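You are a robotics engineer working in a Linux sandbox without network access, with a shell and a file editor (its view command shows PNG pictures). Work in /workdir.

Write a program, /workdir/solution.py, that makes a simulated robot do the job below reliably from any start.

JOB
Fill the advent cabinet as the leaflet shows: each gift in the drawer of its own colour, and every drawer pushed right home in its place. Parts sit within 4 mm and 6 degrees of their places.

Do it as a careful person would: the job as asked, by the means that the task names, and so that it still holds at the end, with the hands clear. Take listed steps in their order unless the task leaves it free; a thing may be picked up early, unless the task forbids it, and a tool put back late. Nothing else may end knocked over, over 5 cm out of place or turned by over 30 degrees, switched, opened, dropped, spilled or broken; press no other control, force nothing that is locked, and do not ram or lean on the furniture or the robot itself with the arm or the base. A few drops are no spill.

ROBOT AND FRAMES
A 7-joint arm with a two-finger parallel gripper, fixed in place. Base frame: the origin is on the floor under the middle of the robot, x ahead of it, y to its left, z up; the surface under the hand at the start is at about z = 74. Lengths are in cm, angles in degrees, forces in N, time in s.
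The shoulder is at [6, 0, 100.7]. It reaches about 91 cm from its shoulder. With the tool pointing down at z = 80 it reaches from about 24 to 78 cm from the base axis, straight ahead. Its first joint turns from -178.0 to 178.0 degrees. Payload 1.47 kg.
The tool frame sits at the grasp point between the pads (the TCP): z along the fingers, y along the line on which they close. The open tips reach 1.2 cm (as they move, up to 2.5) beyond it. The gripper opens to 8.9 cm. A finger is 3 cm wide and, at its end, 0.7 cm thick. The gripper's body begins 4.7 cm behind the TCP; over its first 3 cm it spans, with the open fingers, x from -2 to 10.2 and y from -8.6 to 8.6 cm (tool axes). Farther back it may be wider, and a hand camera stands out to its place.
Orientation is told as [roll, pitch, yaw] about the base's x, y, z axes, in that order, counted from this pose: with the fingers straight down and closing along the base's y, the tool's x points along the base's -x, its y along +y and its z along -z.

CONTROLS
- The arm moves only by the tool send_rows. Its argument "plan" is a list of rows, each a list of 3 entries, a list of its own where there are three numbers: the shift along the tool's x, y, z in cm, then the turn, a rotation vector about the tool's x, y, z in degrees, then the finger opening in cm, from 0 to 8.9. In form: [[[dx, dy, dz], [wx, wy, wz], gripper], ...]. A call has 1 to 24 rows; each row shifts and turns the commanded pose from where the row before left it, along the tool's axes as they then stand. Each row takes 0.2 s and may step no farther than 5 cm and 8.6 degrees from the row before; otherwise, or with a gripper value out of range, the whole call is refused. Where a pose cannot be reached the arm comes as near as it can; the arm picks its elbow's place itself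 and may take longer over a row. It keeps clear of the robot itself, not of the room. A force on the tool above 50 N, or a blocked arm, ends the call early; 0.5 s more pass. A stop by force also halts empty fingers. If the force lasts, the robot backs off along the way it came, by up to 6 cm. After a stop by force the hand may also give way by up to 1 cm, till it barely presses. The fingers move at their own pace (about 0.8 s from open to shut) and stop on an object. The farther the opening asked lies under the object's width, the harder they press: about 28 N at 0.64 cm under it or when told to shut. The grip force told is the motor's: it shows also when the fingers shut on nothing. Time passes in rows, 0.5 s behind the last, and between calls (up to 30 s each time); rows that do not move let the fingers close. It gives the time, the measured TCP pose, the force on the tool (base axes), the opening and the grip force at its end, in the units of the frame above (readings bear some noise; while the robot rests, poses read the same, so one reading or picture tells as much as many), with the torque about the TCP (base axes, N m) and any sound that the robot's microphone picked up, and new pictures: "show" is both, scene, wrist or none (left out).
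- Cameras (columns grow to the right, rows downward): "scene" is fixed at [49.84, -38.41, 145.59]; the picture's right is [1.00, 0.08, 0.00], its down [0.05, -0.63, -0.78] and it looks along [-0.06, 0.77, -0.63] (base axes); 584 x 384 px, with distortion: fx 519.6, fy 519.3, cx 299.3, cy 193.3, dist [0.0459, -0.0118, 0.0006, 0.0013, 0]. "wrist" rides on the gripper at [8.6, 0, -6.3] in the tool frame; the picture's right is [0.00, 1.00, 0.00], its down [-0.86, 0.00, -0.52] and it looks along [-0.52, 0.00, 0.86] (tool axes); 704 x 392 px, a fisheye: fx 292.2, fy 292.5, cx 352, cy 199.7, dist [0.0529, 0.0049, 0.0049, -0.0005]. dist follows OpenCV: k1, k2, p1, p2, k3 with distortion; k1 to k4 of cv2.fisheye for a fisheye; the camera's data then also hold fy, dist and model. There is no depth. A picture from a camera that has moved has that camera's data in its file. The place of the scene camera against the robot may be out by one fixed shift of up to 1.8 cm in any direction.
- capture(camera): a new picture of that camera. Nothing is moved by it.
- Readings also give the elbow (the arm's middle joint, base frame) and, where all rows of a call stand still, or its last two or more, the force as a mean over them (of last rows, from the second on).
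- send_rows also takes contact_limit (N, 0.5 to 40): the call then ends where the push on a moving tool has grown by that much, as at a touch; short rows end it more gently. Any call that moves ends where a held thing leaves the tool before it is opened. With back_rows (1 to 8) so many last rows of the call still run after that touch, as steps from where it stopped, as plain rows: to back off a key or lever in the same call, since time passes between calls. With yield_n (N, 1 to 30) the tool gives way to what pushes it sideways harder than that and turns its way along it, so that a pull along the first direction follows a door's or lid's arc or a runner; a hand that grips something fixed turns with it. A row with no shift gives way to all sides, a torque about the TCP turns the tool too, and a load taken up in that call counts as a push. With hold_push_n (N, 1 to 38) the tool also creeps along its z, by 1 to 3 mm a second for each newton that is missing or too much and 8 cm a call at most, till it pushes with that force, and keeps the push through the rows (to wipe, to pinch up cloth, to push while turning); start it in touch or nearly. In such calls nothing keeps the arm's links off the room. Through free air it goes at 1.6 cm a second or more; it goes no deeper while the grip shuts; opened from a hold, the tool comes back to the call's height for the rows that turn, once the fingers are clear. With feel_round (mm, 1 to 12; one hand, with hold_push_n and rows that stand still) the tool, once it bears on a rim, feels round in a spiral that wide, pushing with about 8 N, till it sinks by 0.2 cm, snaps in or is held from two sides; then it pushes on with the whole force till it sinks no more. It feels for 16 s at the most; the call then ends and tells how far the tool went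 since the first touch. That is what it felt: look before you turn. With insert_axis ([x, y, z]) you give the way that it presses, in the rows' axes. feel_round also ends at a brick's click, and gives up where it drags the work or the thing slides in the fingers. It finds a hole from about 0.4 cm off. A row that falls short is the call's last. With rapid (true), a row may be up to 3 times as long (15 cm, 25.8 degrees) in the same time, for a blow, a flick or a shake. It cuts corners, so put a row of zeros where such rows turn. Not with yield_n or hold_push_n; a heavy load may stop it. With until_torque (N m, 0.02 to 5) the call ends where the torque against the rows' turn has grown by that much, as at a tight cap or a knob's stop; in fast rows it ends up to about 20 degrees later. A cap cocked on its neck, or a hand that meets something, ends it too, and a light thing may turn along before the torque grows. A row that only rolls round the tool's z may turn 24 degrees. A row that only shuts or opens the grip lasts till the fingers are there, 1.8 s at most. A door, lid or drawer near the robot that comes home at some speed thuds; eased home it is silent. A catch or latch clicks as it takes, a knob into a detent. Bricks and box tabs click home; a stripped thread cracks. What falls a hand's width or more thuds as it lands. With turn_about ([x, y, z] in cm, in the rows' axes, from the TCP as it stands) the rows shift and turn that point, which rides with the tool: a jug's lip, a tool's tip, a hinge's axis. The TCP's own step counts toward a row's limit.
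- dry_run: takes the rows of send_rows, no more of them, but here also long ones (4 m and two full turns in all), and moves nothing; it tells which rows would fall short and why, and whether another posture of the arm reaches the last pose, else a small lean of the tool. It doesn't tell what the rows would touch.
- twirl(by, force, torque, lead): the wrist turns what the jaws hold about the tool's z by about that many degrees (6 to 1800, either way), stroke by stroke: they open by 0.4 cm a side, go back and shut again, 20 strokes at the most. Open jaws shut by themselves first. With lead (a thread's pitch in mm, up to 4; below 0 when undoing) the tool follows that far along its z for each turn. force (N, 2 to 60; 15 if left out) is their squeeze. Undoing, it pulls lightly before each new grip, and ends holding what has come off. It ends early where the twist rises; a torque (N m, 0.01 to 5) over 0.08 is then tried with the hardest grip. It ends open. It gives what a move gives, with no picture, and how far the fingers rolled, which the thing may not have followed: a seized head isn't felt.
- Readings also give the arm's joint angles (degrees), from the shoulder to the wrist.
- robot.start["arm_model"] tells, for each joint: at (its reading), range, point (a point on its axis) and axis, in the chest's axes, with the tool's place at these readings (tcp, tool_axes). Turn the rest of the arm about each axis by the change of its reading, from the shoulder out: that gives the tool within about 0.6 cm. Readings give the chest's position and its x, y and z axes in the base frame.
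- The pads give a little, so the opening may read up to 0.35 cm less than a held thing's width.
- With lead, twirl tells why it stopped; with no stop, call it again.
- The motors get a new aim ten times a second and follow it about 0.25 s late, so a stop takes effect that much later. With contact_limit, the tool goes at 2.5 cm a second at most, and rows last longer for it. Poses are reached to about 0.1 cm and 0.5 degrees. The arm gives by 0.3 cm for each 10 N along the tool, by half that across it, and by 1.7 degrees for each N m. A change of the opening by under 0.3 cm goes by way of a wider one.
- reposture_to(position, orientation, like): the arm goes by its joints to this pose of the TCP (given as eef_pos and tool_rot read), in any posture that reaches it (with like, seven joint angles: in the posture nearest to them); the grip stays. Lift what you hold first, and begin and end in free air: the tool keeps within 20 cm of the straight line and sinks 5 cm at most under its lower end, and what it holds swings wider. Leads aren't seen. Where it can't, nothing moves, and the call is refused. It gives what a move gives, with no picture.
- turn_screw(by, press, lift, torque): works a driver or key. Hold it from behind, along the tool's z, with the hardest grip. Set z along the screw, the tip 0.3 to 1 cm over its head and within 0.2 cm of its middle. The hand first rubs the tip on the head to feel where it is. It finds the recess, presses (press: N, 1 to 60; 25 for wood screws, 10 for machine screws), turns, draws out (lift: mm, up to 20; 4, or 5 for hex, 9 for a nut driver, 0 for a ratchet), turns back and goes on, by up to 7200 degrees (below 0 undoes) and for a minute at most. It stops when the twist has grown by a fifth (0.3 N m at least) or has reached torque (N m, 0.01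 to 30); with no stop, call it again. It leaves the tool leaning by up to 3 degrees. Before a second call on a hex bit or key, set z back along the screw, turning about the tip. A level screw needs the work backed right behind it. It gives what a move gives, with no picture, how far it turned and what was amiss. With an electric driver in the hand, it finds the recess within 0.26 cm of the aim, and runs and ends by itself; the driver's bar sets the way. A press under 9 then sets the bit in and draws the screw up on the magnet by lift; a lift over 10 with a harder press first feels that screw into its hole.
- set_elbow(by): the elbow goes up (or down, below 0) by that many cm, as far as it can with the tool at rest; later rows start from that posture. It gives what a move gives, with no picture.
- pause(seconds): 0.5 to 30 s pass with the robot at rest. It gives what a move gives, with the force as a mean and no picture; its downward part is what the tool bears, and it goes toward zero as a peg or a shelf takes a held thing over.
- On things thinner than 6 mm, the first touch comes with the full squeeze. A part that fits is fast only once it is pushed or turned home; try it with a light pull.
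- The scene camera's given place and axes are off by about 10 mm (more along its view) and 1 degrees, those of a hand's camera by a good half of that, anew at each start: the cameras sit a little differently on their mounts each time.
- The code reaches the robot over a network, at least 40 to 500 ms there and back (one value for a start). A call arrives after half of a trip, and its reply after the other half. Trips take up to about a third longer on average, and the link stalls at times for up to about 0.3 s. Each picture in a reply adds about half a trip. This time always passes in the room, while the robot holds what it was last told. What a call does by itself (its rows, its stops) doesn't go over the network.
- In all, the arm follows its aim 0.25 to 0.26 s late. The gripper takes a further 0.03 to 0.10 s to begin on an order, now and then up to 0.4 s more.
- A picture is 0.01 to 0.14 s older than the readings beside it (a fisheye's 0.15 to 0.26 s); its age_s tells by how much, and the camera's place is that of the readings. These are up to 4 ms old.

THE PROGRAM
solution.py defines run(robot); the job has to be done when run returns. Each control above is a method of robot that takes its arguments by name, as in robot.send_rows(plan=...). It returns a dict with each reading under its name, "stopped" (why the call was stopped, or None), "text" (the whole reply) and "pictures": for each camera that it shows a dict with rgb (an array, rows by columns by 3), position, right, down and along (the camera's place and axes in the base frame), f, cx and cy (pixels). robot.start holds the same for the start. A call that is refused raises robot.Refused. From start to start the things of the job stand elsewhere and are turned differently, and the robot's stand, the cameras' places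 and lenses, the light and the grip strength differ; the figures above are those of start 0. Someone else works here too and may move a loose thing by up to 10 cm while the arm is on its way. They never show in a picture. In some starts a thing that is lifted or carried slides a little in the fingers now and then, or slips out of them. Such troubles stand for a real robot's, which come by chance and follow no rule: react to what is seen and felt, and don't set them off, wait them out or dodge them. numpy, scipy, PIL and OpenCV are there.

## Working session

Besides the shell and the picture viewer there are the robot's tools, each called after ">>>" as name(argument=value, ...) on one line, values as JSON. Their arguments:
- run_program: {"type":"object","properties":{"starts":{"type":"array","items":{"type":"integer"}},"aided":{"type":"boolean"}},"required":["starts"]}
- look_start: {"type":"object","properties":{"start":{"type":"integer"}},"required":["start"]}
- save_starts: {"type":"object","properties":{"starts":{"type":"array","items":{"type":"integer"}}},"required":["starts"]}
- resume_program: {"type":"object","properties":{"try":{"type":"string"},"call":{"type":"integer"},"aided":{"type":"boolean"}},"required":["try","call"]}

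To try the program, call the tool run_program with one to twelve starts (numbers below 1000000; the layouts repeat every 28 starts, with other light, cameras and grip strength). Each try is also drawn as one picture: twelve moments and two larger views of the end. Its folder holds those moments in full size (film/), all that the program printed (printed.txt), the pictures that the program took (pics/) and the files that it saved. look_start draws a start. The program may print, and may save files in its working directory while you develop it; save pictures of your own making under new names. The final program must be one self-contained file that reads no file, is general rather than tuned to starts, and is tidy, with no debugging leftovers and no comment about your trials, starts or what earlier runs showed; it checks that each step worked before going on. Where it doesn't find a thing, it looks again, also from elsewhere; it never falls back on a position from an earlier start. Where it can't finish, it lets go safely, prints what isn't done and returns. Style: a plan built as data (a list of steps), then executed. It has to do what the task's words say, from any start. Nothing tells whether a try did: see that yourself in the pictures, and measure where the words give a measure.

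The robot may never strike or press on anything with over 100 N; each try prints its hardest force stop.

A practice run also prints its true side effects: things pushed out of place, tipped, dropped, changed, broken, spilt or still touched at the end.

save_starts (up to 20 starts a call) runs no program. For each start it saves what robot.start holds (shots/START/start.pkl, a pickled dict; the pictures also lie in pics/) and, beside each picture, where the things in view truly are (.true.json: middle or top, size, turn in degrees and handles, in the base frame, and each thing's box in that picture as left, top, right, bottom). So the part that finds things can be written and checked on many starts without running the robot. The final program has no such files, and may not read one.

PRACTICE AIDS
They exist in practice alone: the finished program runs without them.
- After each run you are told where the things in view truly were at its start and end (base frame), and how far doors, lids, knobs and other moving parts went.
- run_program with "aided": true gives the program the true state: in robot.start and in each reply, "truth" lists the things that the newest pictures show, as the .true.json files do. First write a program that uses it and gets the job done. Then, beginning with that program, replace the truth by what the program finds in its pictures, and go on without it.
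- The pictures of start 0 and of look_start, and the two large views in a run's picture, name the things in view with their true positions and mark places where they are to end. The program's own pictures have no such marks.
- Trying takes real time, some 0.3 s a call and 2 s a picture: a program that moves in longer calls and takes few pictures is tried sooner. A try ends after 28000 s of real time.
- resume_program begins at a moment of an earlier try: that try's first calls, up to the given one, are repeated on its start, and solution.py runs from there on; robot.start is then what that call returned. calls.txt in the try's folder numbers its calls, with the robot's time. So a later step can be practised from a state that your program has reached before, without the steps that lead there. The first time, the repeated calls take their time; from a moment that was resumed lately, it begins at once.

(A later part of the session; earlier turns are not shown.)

```bash
cd /workdir; wc -l src/*; cat src/h_job.py
```

```text
   178 src/a_geometry.py
    30 src/b2_hand.py
   166 src/b_kit.py
   315 src/c_vision.py
   251 src/d_search.py
   188 src/e_arm.py
   139 src/f_world.py
   376 src/g_planner.py
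   689 src/h_job.py
  2332 total
# ---------------------------------------------------------------- handling things

# Where the hand looks over the table from: radius, bearing, height, pitch and spin.
LOOKOUTS = [(43, 50, 103, 38, 0), (47, 88, 103, 31, 0), (67, 80, 106, 22, 0), (70, 54, 106, 20, 0),
            (68, 26, 106, 24, 0), (46, 10, 103, 35, 0), (46, 55, 103, 25, -100)]
FURTHER_LOOKOUTS = [(42, -25, 103, 25, 0), (66, -5, 106, 25, 0), (40, 30, 104, 0, 0), (40, 75, 104, 0, 0),
                    (64, 100, 106, 25, 0), (50, 100, 103, 25, 0)]

# Sideways and upward shifts tried, one after the other, where a drawer meets the rim of its cell.
NUDGES = [(0, 0), (0, 0.12), (0, -0.12), (0.15, 0), (-0.15, 0), (0, 0.25), (0, -0.22)]


class Setback(Exception):
    """Something didn't go as planned; the hand is free to move, and the step can be tried again."""


class Handler:
    """Looks for things, picks them up and puts them down."""

    def __init__(self, robot):
        self.arm, self.kinematics = Arm(robot), Kinematics(robot.start)
        self.world = World(self.arm)
        self.planner = Planner(self.kinematics, self.world)
        self.load = self.grip = self.aim = None
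        self.given_up = set()

    # ---- moving

    def move(self, poses, pace=4.0, swing=8.4, **options):
        """Follow the poses. Gives False if something stopped the arm; a lost load is a setback."""
        world = self.world
        contents = [gift for gift in world.gifts.values() if self.load and gift.holder is self.load]
        if contents:
            pace, swing = min(pace, 1.6), min(swing, 2.6)
        arrived = self.arm.follow(poses, pace, swing, **options)
        has_left = "left the tool" in (self.arm.reading["stopped"] or "")
        if self.load and (has_left or self.arm.opening < 0.5 * self.grip.width):
            lost, self.load = self.load, None
            for thing in (*contents, lost):
                thing.lose()
            # A gift that may have ended in its drawer is looked for there before the whole table is searched.
            self.given_up.update(contents, [lost] if lost in world.gifts.values() and self.is_over_drawer(lost) else [])
            self.arm.set_grip(self.grip.opening)
            raise Setback(f"the {lost.name} slipped out of the fingers")
        return arrived

    def is_over_drawer(self, gift):
        drawer = self.world.drawers[gift.colour]
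        return drawer.pose is not None and np.linalg.norm(drawer.place - gift.lost_at[-1]) < 15

    def check_weight(self):
        """Let the cabinet go where it has slid down in the fingers and stands again."""
        cabinet = self.world.cabinet
        if self.load is cabinet:
            self.arm.rest(4)
            if -self.arm.reading["wrist_force"][2] < CABINET_WEIGHT / 2:
                self.let_go(self.grip.opening)
                self.move([above(self.arm.pose)], 2)
                cabinet.lose()
                raise Setback("the cabinet has slid down in the fingers")

    def check_load(self, view, limit):
        slid, turned = self.world.follow_load(self.load, view)
        if slid > limit or turned > 10:
            raise Setback(f"the {self.load.name} has slid in the fingers")

    def way_to(self, goal, opening):
        """A free way to a pose. Fingers that have far to go close before it, or open after it."""
        widths = (self.grip.width,) if self.load else (opening, self.arm.opening)
        return self.planner.route(goal, min(max(widths), min(widths) + 1), self.load)

    def travel(self, goal, opening=None):
        """Go to a pose by a free way; empty fingers take the opening."""
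        arm = self.arm
        if not self.load and self.twist(arm.pose) > 70 and gap(arm.pose, goal) > 10:
            self.straighten()
        legs = self.way_to(goal, opening)
        if legs is None:
            raise Setback("there is no free way")
        if not self.load and opening < arm.opening - 1:
            arm.set_grip(opening)
        elif not self.load and opening < arm.opening + 1:
            arm.grip = opening
        # A leg's last pose comes twice, so that the corner isn't cut.
        starts = [arm.pose] + [leg[-1] for leg in legs]
        way = [T for start, leg in zip(starts, legs) if max(apart(start, leg[-1])) > 0.3 for T in (*leg, leg[-1])]
        arrived = self.move(way[:-1], **({"contact_limit": 4} if self.load is self.world.cabinet else {}))
        self.check_weight()
        if not arrived:
            reached = np.argmin([gap(T, arm.pose) for T in way])
            self.move([starts[0], *way[:reached]][::-1])
            if self.load is not self.world.cabinet:
                self.straighten()
            raise Setback("the arm was stopped on its way")
        if not self.load:
            if arm.grip != opening:
                arm.set_grip(opening)
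            self.straighten()
            if apart(arm.pose, goal)[0] > 1:
                self.move([goal])

    def twist(self, T):
        """How far elbow and wrist are from their plain posture for a pose."""
        plain = self.kinematics.posture(T)
        return 0 if plain is None else np.abs(plain - self.arm.joints)[[2, 4]].max()

    def straighten(self):
        """Bring elbow and wrist back to their plain posture where they have wandered off; higher up if need be."""
        arm, here = self.arm, self.arm.pose
        for T, worth_it in ((here, 30), (shifted(here, Z * max(0, 102 - here[2, 3])), 70)):
            if self.twist(T) < worth_it:
                return
            plain = self.kinematics.posture(T)
            if plain[5] > 15:
                if T is not here:
                    self.move([T])
                swing = [self.kinematics.forward(joints)[0] for joints in np.linspace(arm.joints, plain, 9)[1:-1]]
                if all(self.planner.is_clear(P, arm.opening, self.planner.obstacles(), 4 if self.load else 1.5)
                       for P in swing) and arm.reposture(T, plain):
                    return

    def feel_down(self, T, limit=4.0):
        """Come down to a pose, the last of it slowly. Gives how far over it something stopped the hand."""
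        self.move(line(self.arm.pose, above(T, 0.8), 0.5) + line(above(T, 0.8), T, 0.17), contact_limit=limit)
        return self.arm.pose[2, 3] - T[2, 3]

    # ---- looking

    def look(self):
        """Take a picture and bring the world up to date with it; a part that has gone from sight is a setback."""
        view = self.world.picture()
        missing = self.world.missing()
        self.world.review(view)
        for thing in self.world.missing():
            if thing not in missing:
                raise Setback(f"the {thing.name} is no longer where it was")
            if thing.colour:
                self.world.find(thing, [view])
        return view

    def lookout(self, radius, bearing, z, pitch, spin):
        return pose(self.kinematics.cartesian(radius, bearing, z), hand(bearing + spin, pitch))

    def views_from(self, lookouts):
        """Pictures from those of the lookouts that the hand can get to."""
        for goal in itertools.starmap(self.lookout, lookouts):
            if self.way_to(goal, WIDE_OPEN):
                self.travel(goal, WIDE_OPEN)
                yield self.world.picture()

    def travel_to_one_of(self, goals, opening):
        self.travel(next((goal for goal in goals if self.way_to(goal, opening)), goals[0]), opening)

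    def lookouts_over(self, place):
        radius, bearing = self.kinematics.polar(place)
        return [(np.clip(radius - 6, 42, 66), bearing, 99, 25, 0), (np.clip(radius, 44, 68), bearing - 12, 102, 10, 40)]

    def survey(self):
        """Look over the whole table, learn the camera's place and find all things."""
        world, first = self.world, self.lookout(*LOOKOUTS[0])
        if not self.way_to(first, WIDE_OPEN) or abs(self.arm.joints[6]) > 150:
            self.arm.reposture(first, self.kinematics.posture(first))
        views = list(self.views_from(LOOKOUTS))
        if not world.find(world.board, views):
            views += self.views_from(FURTHER_LOOKOUTS)
            if not world.find(world.board, views):
                raise Setback("the board isn't to be seen")
        world.calibrate([world.board], views, [10, 7, 4, 3])
        for thing in world.missing():
            world.find(thing, views)
        level = [d for d in world.drawers.values() if d.pose is not None and self.planner.is_flat(d)]
        world.calibrate([world.board, *level], views, [4, 3, 3])
        if world.cabinet.pose is not None:
            fit([world.cabinet], views, world.known(), [4, 3, 3])
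        self.search()

    def search(self):
        """Look for what is missing: first round the place where it was lost, then from all the lookouts."""
        world = self.world
        wanted = [t for t in world.missing() if t not in self.given_up]
        near = [at for t in wanted[:2] if t.lost_at for at in self.lookouts_over(t.lost_at[-1])[::-1]]
        views = []
        for view in self.views_from(near + LOOKOUTS + FURTHER_LOOKOUTS if wanted else []):
            views.append(view)
            world.review(view)
            for thing in world.missing():
                if thing.colour or len(views) > 1:
                    any(world.find(thing, some) for some in (views, [view])[:len(views)])
            if set(world.missing()) <= self.given_up:
                return
        self.given_up.update(world.missing())

    def locate(self, thing):
        """Make sure that a thing's place is known, by a new search if need be."""
        if thing.pose is None:
            self.given_up.discard(thing)
            del thing.lost_at[:-1]
            self.search()
        if thing.pose is None:
            raise Setback(f"the {thing.name} isn't to be seen")

    def look_again(self, part):
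        """Correct a part's place from right above it."""
        world, views = self.world, list(self.views_from(self.lookouts_over(part.place)))
        if views and not world.find(part, views) and overlap(part, views, world.besides(part)).seen > 0.8:
            part.lose()
            raise Setback(f"the {part.name} is no longer where it was")

    def inspect(self, thing):
        """Look closely at the thing under the hand; from two sides where one view may mislead."""
        views = [self.look()]
        if thing is self.world.cabinet:
            self.world.follow_cabinet(views[0])
        else:
            at_edge = abs(board_margin(self.world.board, thing.place)) < thing.shape.high[1] + 0.3
            if at_edge or thing.shape is PARCEL or thing.is_base_up or not is_level(thing):
                here = self.arm.pose
                asides = [shifted(here @ pose(by), Z * 2) for by in ((0, 6.5, 0), (0, -6.5, 0), (-5, 0, 0))]
                self.travel_to_one_of(asides + [here], self.arm.grip)
                views.append(self.look())
            if not self.world.find(thing, views):
                thing.lose()
        if thing.pose is None:
            raise Setback(f"the {thing.name} is no longer where it was")
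        return views[0]

    # ---- gripping

    def reach_for(self, thing, choose):
        """Bring the hand over a thing and look at it, till the move that choose() gives can start from there."""
        move = choose()
        for _ in range(4):
            if move is None:
                break
            self.aim = thing.pose @ move.grip.pose
            self.travel(above(self.aim), move.grip.opening)
            place = thing.place
            view = self.inspect(thing)
            move = choose()
            if move and np.linalg.norm(thing.place - place) < 1.5:
                return move, view
        raise Setback(f"the {thing.name} can't be gripped as it lies")

    def pick(self, thing, grip):
        T = self.aim = thing.pose @ grip.pose
        distance, angle = apart(self.arm.pose, above(T))
        if distance > 1 or angle > 6 or abs(grip.opening - self.arm.grip) > 0.05:
            self.travel(above(T), grip.opening)
        else:
            self.move([above(T)])
        if self.feel_down(T) > 0.45:
            self.move([above(T)], 2)
            raise Setback(f"the fingers met something on their way to the {thing.name}")
        self.arm.settle(T, 0.17)
        self.arm.set_grip(0)
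        if not -0.35 < self.arm.opening - grip.width < 0.3 or self.arm.opening < 0.15:
            self.arm.set_grip(max(grip.opening, self.arm.opening + 0.6))
            self.move([above(T)], 2)
            raise Setback(f"the fingers didn't close squarely on the {thing.name}")
        # The pads centre the thing and square it up; along them it stays where it was.
        offset = inverse(self.arm.pose) @ thing.pose
        square = inverse(grip.pose)
        offset[1, 3], offset[:3, :3] = square[1, 3], align(offset[:3, :3] @ grip.pose[:3, 1], Y) @ offset[:3, :3]
        thing.put(self.arm.pose @ offset, self.arm)
        self.load, self.grip, self.aim = thing, grip, None
        self.move([shifted(self.arm.pose, Z * LIFT)], 0.6)
        self.check_weight()

    def let_go(self, opening, holder=None):
        thing, T = self.load, self.load.pose
        self.arm.set_grip(opening)
        thing.put(T, holder)
        self.load = None

    def set_down(self, target, wary=True):
        """Carry the load to a pose on the board and leave it there; if wary, not where it touches down too early."""
        thing, heavy = self.load, self.load is self.world.cabinet
        T = self.aim = target @ inverse(thing.offset)
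        self.travel(above(T, LIFT if heavy else LIFT + 2))
        if self.feel_down(shifted(T, -0.1 * Z), 9.0 if heavy else 3.0) > 1.2 and wary and not heavy:
            self.move([above(T)], 1)
            raise Setback(f"the {thing.name} touched down too early")
        self.aim = None
        self.let_go(self.grip.opening)
        thing.put(standing(thing.shape, target[:3, 3], levelled(thing.at(target)), BOARD_Z))
        self.move([above(T)], 2)

    def carry(self, thing, choose):
        """Make the move that choose() gives."""
        move, _ = self.reach_for(thing, choose)
        self.pick(thing, move.grip)
        self.set_down(move.target)

    def relocate(self, part, keep_clear=(), waiting=()):
        """Move a part to a handier spot; whatever keeps the hand from it goes first, but not what waits for it."""
        if self.planner.relocation(part, keep_clear) is None:
            things, hands = self.planner.in_the_way(part, waiting)
            if not things:
                self.look_again(part)
            for other in things:
                if other is self.world.cabinet:
                    self.move_cabinet([*waiting, part])
                elif other.colour and other.holder is None:
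                    self.relocate(other, [*keep_clear, *hands], [*waiting, part])
< truncated lines 316-376 >
...for part in world.missing():
                if part.colour:
                    world.find(part, [view])
        self.search()

    def withdraw(self):
        """Let go of anything still held, on whatever lies below, and lift the hand clear."""
        if self.load:
            self.load.put(self.load.pose, self.arm)
            self.arm.follow([shifted(self.arm.pose, Z * (TABLE_Z - self.load.bottom))], 0.4, contact_limit=8)
            self.let_go(self.arm.opening + 1)
            self.arm.follow([above(self.arm.pose)], 2)
        self.arm.follow([above(self.arm.pose, max(2, 98 - self.arm.pose[2, 3]))], 0.5, contact_limit=8)


# ---------------------------------------------------------------- the steps of the job

class Job(Handler):
    """Each step has an action, and a test of whether it is done."""

    def __init__(self, robot):
        super().__init__(robot)
        self.homes = {colour: cell(column, row) for colour, _, column, row in LEAFLET_STEPS}
        self.stand, self.centred, self.checked = None, set(), False

    def is_surveyed(self):
        return self.world.board.pose is not None and self.world.cabinet.pose is not None

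    def cabinet_stands(self):
        now = self.world.cabinet.pose
        return now is not None and self.stand is not None and max(apart(now, self.stand)) < 2

    def is_packed(self, colour):
        return self.world.gifts[colour].is_packed

    def is_centred(self, colour):
        return colour in self.centred

    def is_slid_in(self, colour):
        return self.world.drawers[colour].holder is self.world.cabinet

    def standing_out(self, colour):
        return self.homes[colour][1, 3] - self.world.drawers[colour].offset[1, 3]

    def is_home(self, colour):
        return self.is_slid_in(colour) and self.standing_out(colour) < 0.22

    def is_checked(self):
        return self.checked

    def grip_choice(self, part, grips):
        """Gives a function that picks the best usable one of the grips."""
        def choose():
            usable = self.planner.usable_grips(part, grips) if self.planner.is_flat(part) else ()
            return next((Move(grip, None) for grip in usable), None)

        return choose

    def stand_cabinet(self):
        """See to it that the cabinet stands where its cells can be reached, and shuts no part in."""
        cabinet = self.world.cabinet
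        self.locate(cabinet)
        stuck = self.planner.shut_in(cabinet)
        if stuck or not self.planner.is_workable(cabinet.pose):
            self.move_cabinet(stuck)
        if self.planner.is_workable(cabinet.pose):
            self.stand = cabinet.pose

    def look_into(self, colour):
        """Look straight down into a drawer for its gift. One that doesn't stand where it was put counts as dropped."""
        drawer, gift = self.world.drawers[colour], self.world.gifts[colour]
        self.make_ready(drawer)
        _, view = self.reach_for(drawer, self.grip_choice(drawer, front_grips()[:1]))
        if not self.world.follow_gift(colour, view) and gift.is_packed:
            gift.lose()
            self.given_up.add(gift)
            raise Setback(f"the {gift.name} doesn't stand in its drawer")

    def feel_into(self, drawer, gift):
        """Whether the shut fingertips meet something of a gift's size in a drawer."""
        self.make_ready(drawer)
        move, _ = self.reach_for(drawer, self.grip_choice(drawer, touch_grips(gift)))
        T = shifted(drawer.pose @ move.grip.pose, -0.6 * Z)
        self.travel(above(T, 3), 0)
        is_empty = self.move([T], 0.17, contact_limit=2.5)
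        self.move([above(T, 3), above(T)], 1.5)
        return not is_empty

    def tip_out(self, drawer):
        """Empty a drawer with its rim just over the board, and put it back. Gives the place where it was emptied."""
        planner, grips = self.planner, pouring_grips()

        def can_be_taken(there, obstacles):
            return planner.has_grip(there, grips, obstacles)

        if not can_be_taken(drawer, None):
            self.carry(drawer, lambda: planner.move_to_spot(drawer, Z, can_be_taken))
        pouring = planner.pouring(drawer, grips[0])
        if pouring is None:
            raise Setback(f"there is no spot to empty the {drawer.name}")
        for part in pouring.crowd:
            self.relocate(part, pouring.room)
        move, _ = self.reach_for(drawer, self.grip_choice(drawer, grips))
        start = drawer.pose
        self.pick(drawer, move.grip)
        self.travel(pouring.way[0])
        self.move(pouring.way, 0.6, 2.6, contact_limit=6)
        self.move([shifted(T, Z * 4) for T in pouring.way[:0:-1]], 0.6, 4)
        self.set_down(start)
        return pouring.landing

    def retrieve(self, gift):
        """Find a dropped gift. If it isn't on the table, feel for it in the drawers nearby and tip it out."""
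        def distance(drawer):
            nearest = min((np.linalg.norm(drawer.place - lost) for lost in gift.lost_at), default=0)
            return nearest - 8 * (drawer.colour == gift.colour)

        self.given_up.discard(gift)
        self.search()
        if gift.pose is None:
            empty = [d for d in self.world.loose() if d.shape is DRAWER and not self.is_packed(d.colour)]
            for drawer in sorted((d for d in empty if distance(d) < 25), key=distance):
                if self.feel_into(drawer, gift):
                    gift.lost_at.append(self.tip_out(drawer))
                    break

    def pack(self, colour):
        """Put a gift into the middle of its drawer. One that is missing may stand there already."""
        drawer, gift = self.world.drawers[colour], self.world.gifts[colour]
        self.centred.discard(colour)
        if gift.pose is None:
            self.look_into(colour)
            if gift.is_packed:
                return
            self.retrieve(gift)
        self.make_ready(drawer)
        self.make_ready(gift)
        move, _ = self.reach_for(gift, self.grip_choice(gift, top_grips(gift)))
        self.pick(gift, move.grip)
        drops = [Grip(T, move.grip.width, move.grip.width + 0.9) for T in drop_poses()]
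        drop, view = self.reach_for(drawer, self.grip_choice(drawer, drops))
        self.check_load(view, 0.33)
        T = drawer.pose @ pose(Y * GIFT_BACK) @ drop.grip.pose
        T = T @ pose((-0.7 * gift.offset[0, 3], -np.clip(gift.offset[1, 3], -0.18, 0.18), 0))
        self.move([above(T), shifted(T, Z * 3)], 2)
        self.arm.settle(shifted(T, Z * 3), 0.15)
        if self.feel_down(T, 3.0) > 0.4:
            self.move([above(T)], 2)
            raise Setback(f"the {gift.name} met the rim of its drawer")
        self.let_go(self.arm.opening + 0.5)
        gift.put(drawer.pose @ seat(gift), drawer)
        self.move([shifted(T, Z), above(T)], 1.5)

    def off_seat(self, colour):
        """How far and by what angle a packed gift is from where it should be."""
        offset = self.world.gifts[colour].offset
        return np.hypot(offset[0, 3], offset[1, 3] - GIFT_BACK), abs(heading(offset[:3, 0]))

    def centre(self, colour):
        """See where a gift has come to rest in its drawer, and draw it to the middle with the shut fingertips."""
        drawer, gift = self.world.drawers[colour], self.world.gifts[colour]
        for _ in range(0 if self.is_slid_in(colour) else 4):
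            self.look_into(colour)
            distance, angle = self.off_seat(colour)
            if distance < 0.19 and angle < 3.2:
                self.centred.add(colour)
                return
            grip = next(self.planner.usable_grips(drawer, touch_grips(gift)), None)
            if grip is None:
                self.relocate(drawer)
                continue
            x, y, yaw = *gift.offset[:2, 3], np.clip(heading(gift.offset[:3, 0]), -14, 14)
            start = pose((x / 2, (y - GIFT_BACK) / 2, 0), turn(Z, yaw / 2))
            end = seat(gift, y=GIFT_BACK) @ inverse(seat(gift, x, y, yaw)) @ start
            start, end = (drawer.pose @ T @ grip.pose for T in (start, end))
            self.travel(above(start, 3), 0)
            height = self.feel_down(shifted(start, -0.6 * Z), 2.5) - 0.6
            if abs(height) < 0.4:
                self.move([shifted(end, Z * height)], 0.12, swing=2, hold_push_n=3)
            self.move([above(self.arm.pose, 2), above(end)], 1.5)

    def slide_in(self, colour):
        """Take a filled drawer by its front and slide it well into its cell."""
        world, planner, drawer, home = self.world, self.planner, self.world.drawers[colour], self.homes[colour]
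        grip, self.checked = front_grips()[0], False
        lane = planner.lane(world.cabinet.pose, home)
        sweep = [planner.hand_at(T, 5.8) for T in lane] + [drawer.at(T @ inverse(grip.pose)) for T in lane[:4]]
        for part in planner.touched(sweep, [t for t in world.loose() if t is not drawer], 0.6):
            self.relocate(part, sweep)
        self.look_into(colour)
        self.pick(drawer, grip)
        self.check_load(self.look(), 0.7)
        self.travel(lane[1])
        for nudge in NUDGES:
            if self.try_cell(drawer, home @ pose((nudge[0], 0, nudge[1]))):
                break
        else:
            raise Setback(f"the {drawer.name} won't go into its cell")
        depth = (inverse(world.cabinet.pose @ home) @ drawer.pose)[1, 3]
        self.let_go(self.arm.opening + 0.8, world.cabinet)
        drawer.offset = home @ pose(Y * depth)
        self.move([world.cabinet.pose @ home @ push_pose(1 - depth)], 1.5)

    def try_cell(self, drawer, home):
        """Take aim and slide the held drawer in. Gives False, with the hand back, if it meets the cell's rim."""
        world, start = self.world, self.arm.pose
        view = self.look()
        world.follow_cabinet(view)
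        if world.cabinet.pose is None:
            raise Setback("the cabinet is no longer where it was")
        self.check_load(view, 0.7)
        if self.is_centred(drawer.colour) and world.follow_gift(drawer.colour, view):
            distance, angle = self.off_seat(drawer.colour)
            if distance > 0.29 or angle > 4.8:
                self.centred.discard(drawer.colour)
                raise Setback(f"the {drawer.colour} gift has slid in its drawer")

        def at(distance):
            return world.cabinet.pose @ home @ before_cell(distance) @ inverse(drawer.offset)

        def depth():
            return -(inverse(drawer.pose) @ world.cabinet.pose @ home @ before_cell(0))[1, 3]

        self.move([at(1.5), at(0.5)], 0.7)
        self.arm.settle(at(0.5), 0.1)
        self.move([at(-0.6)], 0.14, contact_limit=3)
        if depth() < 0.35:
            self.move([at(1), start], 1)
            return False
        for _ in range(4):
            if self.move([at(-SLIDE_IN)], 0.25, contact_limit=3.5) or depth() > SLIDE_IN - 0.15:
                break
        if depth() < SLIDE_IN - 0.6:
            self.move([at(1), start], 0.5)
            return False
        return True

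    def push_home(self, colour):
        """Ease a drawer home with the fingertips on both sides of its knob, and see that it is."""
        world, drawer = self.world, self.world.drawers[colour]

        def at(short):
            return world.cabinet.pose @ self.homes[colour] @ push_pose(short)

        ready = at(self.standing_out(colour) + 1)
        if apart(self.arm.pose, ready)[0] > 1:
            self.travel(at(7), 2.1)
        self.arm.set_grip(2.1)
        self.move([ready], 1)
        self.arm.settle(ready, 0.17)
        self.move([at(0.6)], 0.35, contact_limit=5)
        self.move([at(-0.2)], 0.08, contact_limit=2.5)
        drawer.offset = self.homes[colour]
        self.move([at(2), at(7)], 2)
        self.see_drawers([colour])

    def see_drawers(self, colours):
        view = self.look()
        self.world.follow_cabinet(view)
        if self.world.cabinet.pose is None:
            raise Setback("the cabinet is no longer where it was")
        for drawer in [self.world.drawers[c] for c in colours]:
            if not self.world.follow_drawer(drawer, view):
                drawer.lose()
                raise Setback(f"the {drawer.name} isn't in its cell")

    def check(self):
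        """Look at the cabinet's front once more, half by half."""
        for columns in ((0, 1), (2, 3)):
            middle = self.world.cabinet.pose @ cell(np.mean(columns), 1)
            self.travel_to_one_of([middle @ push_pose(short) for short in (9, 7, 5)], WIDE_OPEN)
            self.see_drawers([c for c, _, column, _ in LEAFLET_STEPS if column in columns and self.is_slid_in(c)])
        self.checked = True


# ---------------------------------------------------------------- the plan

Step = namedtuple("Step", "text action test arguments needs")
TRIES = (7, 12)   # how often a step is tried before the others go first, and in all


def make_plan():
    """The steps in the leaflet's order. A step can begin once the steps that it needs are done."""
    survey = Step("find the things", Job.survey, Job.is_surveyed, (), ())
    cabinet = Step("stand the cabinet on the board", Job.stand_cabinet, Job.cabinet_stands, (), (survey,))
    plan = [survey, cabinet]
    for colour, _, _, _ in LEAFLET_STEPS:
        pack = Step(f"put the {colour} gift into its drawer", Job.pack, Job.is_packed, (colour,), (survey,))
        centre = Step(f"centre the {colour} gift", Job.centre, Job.is_centred, (colour,), (pack,))
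        slide = Step(f"slide the {colour} drawer into its cell", Job.slide_in, Job.is_slid_in, (colour,), (cabinet, pack))
        push = Step(f"push the {colour} drawer home", Job.push_home, Job.is_home, (colour,), (cabinet, slide))
        plan += [pack, centre, slide, push]
    return plan + [Step("check the cabinet", Job.check, Job.is_checked, (), (cabinet,))]


def run(robot):
    job, plan, tries = Job(robot), make_plan(), Counter()

    def is_done(step):
        return step.test(job, *step.arguments)

    def open_steps():
        """Each time the first step that is open; one that a later mishap has undone comes up again."""
        for allowed in TRIES:
            job.planner.failures.clear()
            while due := [s for s in plan if tries[s] < allowed and all(map(is_done, s.needs)) and not is_done(s)]:
                yield due[0]

    upset = False
    for step in open_steps():
        tries[step] += 1
        try:
            if upset:
                job.regroup()
                upset = False
            if not is_done(step):
                print(step.text)
                step.action(job, *step.arguments)
        except Exception as trouble:
            # A setback, a refused call or anything unforeseen: the hand is freed and the table looked over again.
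            print(f"  {trouble}")
            upset = True
    job.withdraw()
    undone = [step.text for step in plan if not is_done(step)]
    print("Not done: " + "; ".join(undone) if undone else "The cabinet is filled.")
```

```bash
cd /workdir; cat src/g_planner.py
```

```text
# ---------------------------------------------------------------- planning grips and ways

HOVER = 7.0            # the hand looks at a thing from this far over its grip
LIFT = 1.8             # a thing is lifted this far, and higher only where its way needs it
FRONT_PITCH = 30.0     # the hand's lean while it works at the cabinet's front
LOOK_GAP = 3.5         # a held drawer waits this far before its cell while the camera takes aim
SLIDE_IN = 3.6         # how far a drawer is slid into its cell before it is let go
GIFT_BITE = 0.7        # how much of a gift the fingertips cover to put it in
TIPS_IN_DRAWER = 0.6   # fingers that hold a gift fit this far into a drawer
POURING_TILTS = (60, 75, 90, 100, 107, 113)
GIFT_BACK = 0.1        # a gift is put this far behind the middle, since it lags as its drawer is pushed home

# The space that parts are kept out of where the cabinet is to stand.
CABINET_ROOM = Shape([box(both(15), (-2, 16), (0, 12))], 2.0)

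Grip = namedtuple("Grip", "pose width opening")
Move = namedtuple("Move", "grip target")
Pouring = namedtuple("Pouring", "way landing room crowd")

# Grips on a loose part: the hand's pitch, and how far the fingertips' middle is off the part's along z and x.
BITES = [(0, 0.3, 0), (15, 0.3, 0.4), (-15, 0.3, -0.4), (30, 0.3, 0.8), (0, -0.25, 0), (-30, 0.3, -0.8),
         (45, 0.3, 1.1), (15, -0.36, 0.9), (45, 0, 0.5), (-30, -0.12, 0.1), (60, -0.35, 0.25)]


def above(T, height=None):
    """The pose over a grip from which the hand looks and comes down; the gable's grip is high already."""
    height = height or (HOVER if T[2, 3] < BOARD_Z + 12 else HOVER - 2)
    back = Z - T[:3, 2]
    return shifted(T, back * height / back[2])


def grips_at(tips, R, width):
    """A grip with the middle of the fingertips at a place, for a roomy and for a narrow approach."""
    T = pose(tips - R[:, 2] * tip_reach(width), R)
    return [Grip(T, width, round(width + room, 1)) for room in (1.7, 0.9)]


def width_along(shape, axis):
    return np.ptp(shape.body_corners @ axis)


def loose_grips(part):
    """Grips on a part however it lies, in its own frame."""
    up = part.pose[2, :3]
    axes = [X, Y, Z]
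    if part.shape in (REEL, POT):
        first = heading(up) + 90
        axes = [turn(Z, first + a) @ X for a in range(0, 180, 30)] + [Z]
    grips = []
    for y in [sign * axis for axis in axes for sign in (1, -1) if abs(axis @ up) < 0.55]:
        z = unit(y * (y @ up) - up)
        for pitch, deep, aside in BITES:
            R = np.array([np.cross(y, z), y, z]).T @ turn(Y, pitch)
            over_knob = part.shape is DRAWER and y[1] != 0
            tips = Z * 0.4 if over_knob else R @ (aside, 0, deep)
            grips += grips_at(tips, R, width_along(part.shape, y))
    return grips


def release_pose(part, spot, grip):
    """Where a part is let go to end on a spot: tilted by up to 15 degrees, if that spares the hand a steep lean."""
    T = spot @ grip.pose
    pitch = heading((-T[2, 2], T[2, 0]))
    R = turn(T[:3, 1], np.clip(np.clip(pitch, -30, 45) - pitch, -15, 15)) @ spot[:3, :3]
    return standing(part.shape, spot[:3, 3], R, BOARD_Z)


def grips_for(part, up):
    """Those grips on a loose part with which it can be set down with this axis up."""
    def will_do(grip):
        x, y, z = up @ grip.pose[:3, :3]
        if z > 0 or abs(y) > 0.55 or not -0.73 < x < 0.88:
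            return False
        T = release_pose(part, pose(R=align(up, Z)), grip) @ grip.pose
        return apply(T, hand_shape(round(grip.width, 1)).corners)[:, 2].min() > BOARD_Z + 0.15

    return list(filter(will_do, loose_grips(part)))


def top_grips(gift):
    """Grips on the very top of an upright gift, across that side which goes along the drawer."""
    step = {PARCEL: 180, CUBE: 90}.get(gift.shape, 30)
    tips = Z * (gift.shape.high[2] - GIFT_BITE)
    return [g for a in range(0, 360, step) for g in grips_at(tips, hand(a), width_along(gift.shape, hand(a)[:, 1]))]


def front_grips():
    """Grips on the front of a drawer's sides, which leave the rest free to go into a cell."""
    R = hand(90, FRONT_PITCH)
    w, d, h = DRAWER_SIZE
    corner = R[:, 0] * FINGER_HALF_WIDTH
    return grips_at(np.array([0, d / 2 - SLIDE_IN - 0.25 - corner[1], 0.4 - h / 2 + corner[2]]), R, w)


def pouring_grips():
    """Grips on a drawer from low in front, from which the hand can swing over and tip it out backward."""
    return grips_at(np.array([0, -1.2, 0]), hand(90, 60), DRAWER_SIZE[0])


def gable_grips():
    tips = np.array([0, BODY_DEPTH - GABLE_THICKNESS / 2, GABLE_TOP - 3.6])
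    return [Grip(pose(tips - hand(a, p)[:, 2] * tip_reach(0.4), hand(a, p)), GABLE_THICKNESS, 3.0)
            for p in (0, 15, 30, 45) for a in (0, 180)]


def drop_poses():
    """The hand's poses, in a drawer's frame, at which it lets a gift go."""
    return [pose(Z * (DRAWER_SIZE[2] / 2 - TIPS_IN_DRAWER + tip_reach(2.5)), hand(a)) for a in (0, 180)]


def touch_grips(gift):
    """Shut fingers on the top of a gift that stands in the middle of a drawer, in the drawer's frame."""
    top = seat(gift)[2, 3] + gift.shape.high[2]
    return [Grip(pose(Z * (top + tip_reach(0)), hand(a)), 0, 0) for a in range(0, 360, 90)]


def push_pose(short):
    """The hand's pose, in the frame of a drawer that is home, with the fingers so far short of its front."""
    R = hand(90, FRONT_PITCH)
    return pose(np.array([0, -DRAWER_SIZE[1] / 2 - short, 0.2]) - R @ (FINGER_HALF_WIDTH, 0, tip_reach(2.1)), R)


def before_cell(distance):
    """A drawer's pose, in the frame of its home, with its back so far before the cabinet's front."""
    return pose((0, -DRAWER_SIZE[1] - HOME_DEPTH - distance, 0.12))


def anywhere(*_):
    return True


class Planner:
    """Finds grips, spots and ways that the arm can reach without touching anything."""

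    def __init__(self, kinematics, world):
        self.kinematics, self.world = kinematics, world
        self.failures = []

    def obstacles(self, but=()):
        return [t for t in self.world.known()
                if t not in but and t.holder not in but and t.holder is not self.world.arm and not t.is_packed]

    def touched(self, bodies, obstacles, margin):
        """The obstacles that one of the bodies comes too near to."""
        return [t for t in obstacles
                if any(is_near(body, t, 2 * margin + 0.2 if t.shape is LEAFLET else margin) for body in bodies)]

    def hand_at(self, T, opening):
        return Thing("hand", hand_shape(round(opening, 1)), T=T)

    def is_clear(self, T, opening, obstacles, margin=0.3):
        body = self.hand_at(T, opening)
        floors = [t for t in (self.world.table, self.world.board) if t.pose is not None]
        return not self.touched([body], floors, 0.15) and not any(self.touched([body], [t], margin) for t in obstacles)

    def can_descend(self, T, grip, obstacles):
        """Whether the hand can come down to a pose from above, and close or open there."""
        if T[2, 2] > 0 or abs(self.kinematics.parameters(T)[5]) > 170 or self.kinematics.stretch(above(T)) > FULL_STRETCH:
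            return False
        way = [T] + line(T, above(T), 2.4)
        margin = 0.15 + (grip.opening - grip.width) / 5
        if not (self.is_clear(T, grip.width, [], margin)
                and all(self.is_clear(P, grip.opening, obstacles, margin) for P in way)
                and self.is_clear(way[-1], grip.opening, obstacles, 1.0)):
            return False
        postures = self.kinematics.track([way[-1], T])
        return postures is not None and all(joints[5] > 6 and abs(joints[6]) < 165 for joints in postures)

    def strain(self, T):
        """How awkward a pose is for the arm."""
        radius, _, _, roll, pitch, spin = self.kinematics.parameters(T)
        bearing = self.kinematics.polar(apply(T, (0, 0, -WRIST_LENGTH)))[1]
        return (np.hypot(roll, pitch) / 12 + (spin / 110) ** 4 + (max(0, abs(radius - 53) - 8) / 7) ** 2
                + max(0, bearing - 92) / 4)

    def failures_at(self, T):
        """How often things have gone wrong with the hand bound for about this pose."""
        return sum(np.allclose(T[:3, 3], F[:3, 3], atol=1) and apart(T, F)[1] < 20 for F in self.failures)

    def usable_grips(self, thing, grips, obstacles=None):
        """Those of the grips with which the hand can take a thing, the best first; none that has failed twice."""
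        obstacles = self.obstacles([thing]) if obstacles is None else obstacles
        now = self.kinematics.parameters(self.world.arm.pose)[5]

        def cost(grip):
            T = thing.pose @ grip.pose
            return (self.strain(T) + abs(self.kinematics.parameters(T)[5] - now) / 150 + 3 * self.failures_at(T)
                    + 3 * (grip.opening - grip.width < 1.2) + 2 * (grip.width > 5) + abs(T[2, 1]) * 3)

        return (g for g in sorted(grips, key=cost) for T in [thing.pose @ g.pose]
                if self.failures_at(T) < 2 and self.can_descend(T, g, obstacles))

    def has_grip(self, thing, grips, obstacles=None):
        return next(self.usable_grips(thing, grips, obstacles), None) is not None

    def is_flat(self, part):
        """Whether a part stands level, well on the board or well beside it."""
        margins = board_margin(self.world.board, apply(part.pose, part.shape.body_corners))
        return part.tilt < 1 and (margins.min() > -0.45 * part.shape.radius or margins.max() < -0.4)

    def is_ready(self, part, obstacles):
        """Whether a gift can be picked, or a drawer be filled and picked, right where it stands."""
        if not self.is_flat(part):
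            return False
        if part.shape is not DRAWER:
            return self.has_grip(part, top_grips(part), obstacles)
        drops = [Grip(T, 2.5, 3.4) for T in drop_poses()]
        return (self.has_grip(part, front_grips()[:1], obstacles) and self.has_grip(part, drops, obstacles)
                and not self.touched([part], obstacles, 1.0))

    def spots(self, part, up, obstacles):
        """Free poses on the board for a part with one of its axes up, the handiest first."""
        board, shape = self.world.board, part.shape
        half = np.array(BOARD_SIZE[:2]) / 2 - shape.radius - 0.5
        places = apply(board.pose, [(x, y, 0) for x in np.linspace(*both(half[0]), 23)
                                    for y in np.linspace(*both(half[1]), 10)])
        room = np.min([t.shape.hull.distance(apply(inverse(t.pose), places + Z * 2)) - 3 * (t.shape.radius > 10)
                       for t in obstacles], axis=0) - shape.high[1]
        radius, bearing = np.transpose([self.kinematics.polar(p) for p in places])
        cost = (np.linalg.norm(places - part.place, axis=1) / 15 + (np.maximum(0, np.abs(radius - 53) - 4) / 5) ** 2
                + np.maximum(0, 5 - room) * 0.7 + np.maximum(0, bearing - 80) / 8)
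        for failure in self.failures:
            cost += 1.5 * (np.linalg.norm((places - failure[:3, 3])[:, :2], axis=1) < 5)
        for i in [i for i in np.argsort(cost) if room[i] > 1.2][:120]:
            facing = self.kinematics.polar(places[i])[1] - 90
            for yaw in (0, 40, -40, 80, -80, 120, -120, 180):
                yield standing(shape, places[i], turn(Z, facing + yaw) @ align(up, Z), BOARD_Z)

    def move_to_spot(self, part, up, accept, keep_clear=(), held_by=None):
        """A grip and a free spot, with this axis of the part up, that accept(part there, obstacles) agrees to."""
        obstacles = self.obstacles([part])
        grips = [held_by] if held_by else list(itertools.islice(self.usable_grips(part, grips_for(part, up)), 6))
        for spot in self.spots(part, up, obstacles + list(keep_clear)) if grips else ():
            there = part.at(spot)
            if not self.touched([there], obstacles + list(keep_clear), 1.2):
                moves = (Move(grip, release_pose(part, spot, grip)) for grip in grips)
                move = next((m for m in moves if self.can_descend(m.target @ m.grip.pose, m.grip, obstacles)), None)
                if move and accept(there, obstacles):
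                    return move
        return None

    def relocation(self, part, keep_clear=()):
        """A move that makes a part ready, or brings it nearer to that. A toppled one is turned a quarter at a time."""
        axis = upward_axis(part)
        sides = [turn(Z, a) @ Y for a in range(0, 360, 30 if part.shape in (REEL, POT) else 90)]

        def can_be_turned(*ups):
            return lambda there, obstacles: any(self.has_grip(there, grips_for(there, up), obstacles) for up in ups)

        if axis[2] > 0:
            aims = [(Z, self.is_ready), (Z, anywhere)]
        elif axis[2] < 0:
            aims = [(side, can_be_turned(Z)) for side in sides] + [(axis, can_be_turned(*sides))]
        else:
            aims = [(Z, self.is_ready), (Z, anywhere), (axis, can_be_turned(Z))]
        aims.append((part.pose[2, :3], anywhere))
        return next(filter(None, (self.move_to_spot(part, *aim, keep_clear) for aim in aims)), None)

    def pouring(self, drawer, grip):
        """How to tip a drawer out just over the board with the fewest parts in the way; None if there is no spot."""
        fixed = [t for t in self.obstacles() if t.shape in (CABINET, LEAFLET)]
        taking = [drawer, self.hand_at(drawer.pose @ grip.pose, grip.opening)]
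        others, options = [t for t in self.world.loose() if t is not drawer], []
        for spot in self.spots(drawer, Z, fixed):
            landing = drawer.at(spot @ pose(Y * 3))
            if board_margin(self.world.board, landing.place) > 3 and not self.touched([landing], taking + fixed, 0.5):
                way = [standing(DRAWER, spot[:3, 3], spot[:3, :3] @ turn(X, -tilt), BOARD_Z + 0.3) @ grip.pose
                       for tilt in POURING_TILTS]
                room = [drawer.at(spot), landing, *(self.hand_at(T, grip.width) for T in way[::len(way) - 1])]
                crowd = self.touched(room, others, 0.7)
                options.append(Pouring([above(way[0], 3), *way], landing.place, room + taking, crowd))
        return next((o for o in sorted(options, key=lambda o: len(o.crowd))
                     if self.kinematics.track(o.way) and all(self.is_clear(T, grip.width, fixed) for T in o.way)), None)

    def in_the_way(self, part, stuck):
        """The fewest things, none of them stuck, that must go for the hand to take a part; and the hand's room."""
        fixed = [t for t in self.obstacles([part]) if t.shape in (CABINET, LEAFLET) or t in stuck]
        for standing_by in (fixed, [t for t in fixed if t.shape is not CABINET]):
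            options = []
            for grip in itertools.islice(self.usable_grips(part, loose_grips(part), standing_by), 20):
                T = part.pose @ grip.pose
                hands = [self.hand_at(P, grip.opening) for P in (T, shifted(T, Z * 3.5), above(T))]
                options.append((self.touched(hands, self.obstacles([part, *stuck]), 1.0), hands))
            options = [(things, hands) for things, hands in options if things]
            if options:
                return min(options, key=lambda o: len(o[0]))
        return [], []

    def lane(self, cabinet, home):
        """The hand's poses as it brings a drawer down before a cell, slides it in and pushes it home."""
        grip = front_grips()[0].pose
        way = [cabinet @ home @ before_cell(d) @ grip for d in (LOOK_GAP, 0.5, -SLIDE_IN)]
        return [shifted(way[0], Z * 4), *way, cabinet @ home @ push_pose(0)]

    def is_workable(self, T):
        """Whether a cabinet at this pose stands flat on the board with all of its cells in easy reach."""
        plinth = apply(T, CABINET.solids[0].corners)
        lanes = [self.lane(T, cell(column, row)) for column in (0, 3) for row in (0, 1)]
        leaflet = [t for t in self.obstacles() if t.shape is LEAFLET]
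        return (board_margin(self.world.board, plinth).min() > -0.5 and angle_between(T[:3, 2], Z) < 1.5
                and abs(self.kinematics.parameters(lanes[0][1])[5] + self.kinematics.parameters(lanes[3][1])[5]) < 110
                and all(self.kinematics.track(way) and self.is_clear(way[-1], 6, leaflet) for way in lanes))

    def shut_in(self, cabinet):
        """The loose parts that a cabinet keeps the hand from."""
        leaflet = [t for t in self.obstacles() if t.shape is LEAFLET]
        return [part for part in self.touched([cabinet], self.world.loose(), 25)
                if not self.has_grip(part, loose_grips(part), [cabinet, *leaflet])
                and self.has_grip(part, loose_grips(part), leaflet)]

    def cabinet_move(self, stuck=(), held_by=None):
        """A move that makes the cabinet workable, and the few parts that must go first; none of them is stuck."""
        cabinet, board = self.world.cabinet, self.world.board.pose
        if board[:2, 1] @ (board[:2, 3] - self.kinematics.shoulder[:2]) < 0:
            board = board @ pose(R=turn(Z, 180))
        fixed = [t for t in self.obstacles([cabinet]) if t.shape is LEAFLET]
        grips = [held_by] if held_by else list(self.usable_grips(cabinet, gable_grips(), fixed))
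        options = []
        for x, y in itertools.product(range(-18, 19, 3), (6.5, 4, 1.5)):
            there = cabinet.at(board @ pose((x, y, BOARD_SIZE[2])))
            crowd = self.touched([there], self.world.loose(), 2.0)
            if not self.touched([there], fixed, 1.5) and not set(crowd) & set(stuck):
                options.append((len(crowd) + abs(x) / 9 + (6.5 - y) / 4, there, crowd))
        for _, there, crowd in sorted(options, key=lambda o: o[0]):
            grip = next((g for g in grips if self.can_descend(there.pose @ g.pose, g, fixed)), None)
            if grip and self.is_workable(there.pose):
                crowd += [part for part in self.shut_in(there) if part not in crowd]
                if not set(crowd) & set(stuck):
                    return Move(grip, there.pose), crowd
        return None, []

    def detours(self, start):
        """Places before the cabinet's corners, by which a part can be carried round it instead of high over it."""
        cabinet = self.world.cabinet.pose
        for room in (8, 13) if cabinet is not None else ():
            corners = [c for c in apply(cabinet, [(x, -room, 0) for x in both(PLINTH[0] / 2 + 5)])
                       if board_margin(self.world.board, c) > 5]
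            corners.sort(key=lambda corner: np.linalg.norm(corner - start[:3, 3]))
            yield from (corners[:1], corners[1:], corners) if len(corners) == 2 else ()

    def route(self, goal, opening, load=None):
        """A free way to a pose that is low and short, as legs: straight up, across, and up or down. Else None."""
        start, obstacles = self.world.arm.pose, self.obstacles([load] if load else [])
        level = load is not None and load.shape in (DRAWER, CABINET)
        lowest = start[2, 3] if load else max(start[2, 3], goal[2, 3])
        options = itertools.product(lowest + np.r_[0:8:1.5, 9:max(10, 112 - lowest):3],
                                    [[], *(self.detours(start) if load and load.colour else ())])

        def cost(option):
            height, via = option
            return height + lengths_along([p[:2] for p in (start[:, 3], *via, goal[:, 3])])[-1] / 5

        for height, via in sorted(options, key=cost):
            A, B = (self.kinematics.raised(T, height) for T in (start, goal))
            legs = [line(start, A), self.kinematics.arc(A, B, level, via), line(B, goal)]
            way = [T for leg in legs for T in leg if gap(T, start) > 0.8] or [goal]
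            if all(self.is_passable(T, opening, load, obstacles, start, goal) for T in way):
                postures = self.kinematics.track(way)
                if postures and all(self.forearm_is_clear(q) for q in postures[::2]):
                    return legs
        return None

    def is_passable(self, T, opening, load, obstacles, start, goal):
        """Whether the hand and its load have room at a pose of a way; less will do near its ends."""
        aside = min(np.linalg.norm((T - E)[:2, 3]) + apart(T, E)[1] / 5 for E in (start, goal))
        margin = min(1.2, 0.1 + 0.4 * aside)
        if load and self.touched([load.at(T @ load.offset)], [*obstacles, self.world.board], margin):
            return False
        return self.is_clear(T, opening, obstacles, margin)

    def forearm_is_clear(self, joints):
        points = np.linspace(*self.kinematics.forward(joints)[1][[3, 5]], 8)
        return all(t.shape.hull.distance(apply(inverse(t.pose), points)).min() > 6.5
                   for t in self.obstacles() if t.shape in (CABINET, LEAFLET))
```

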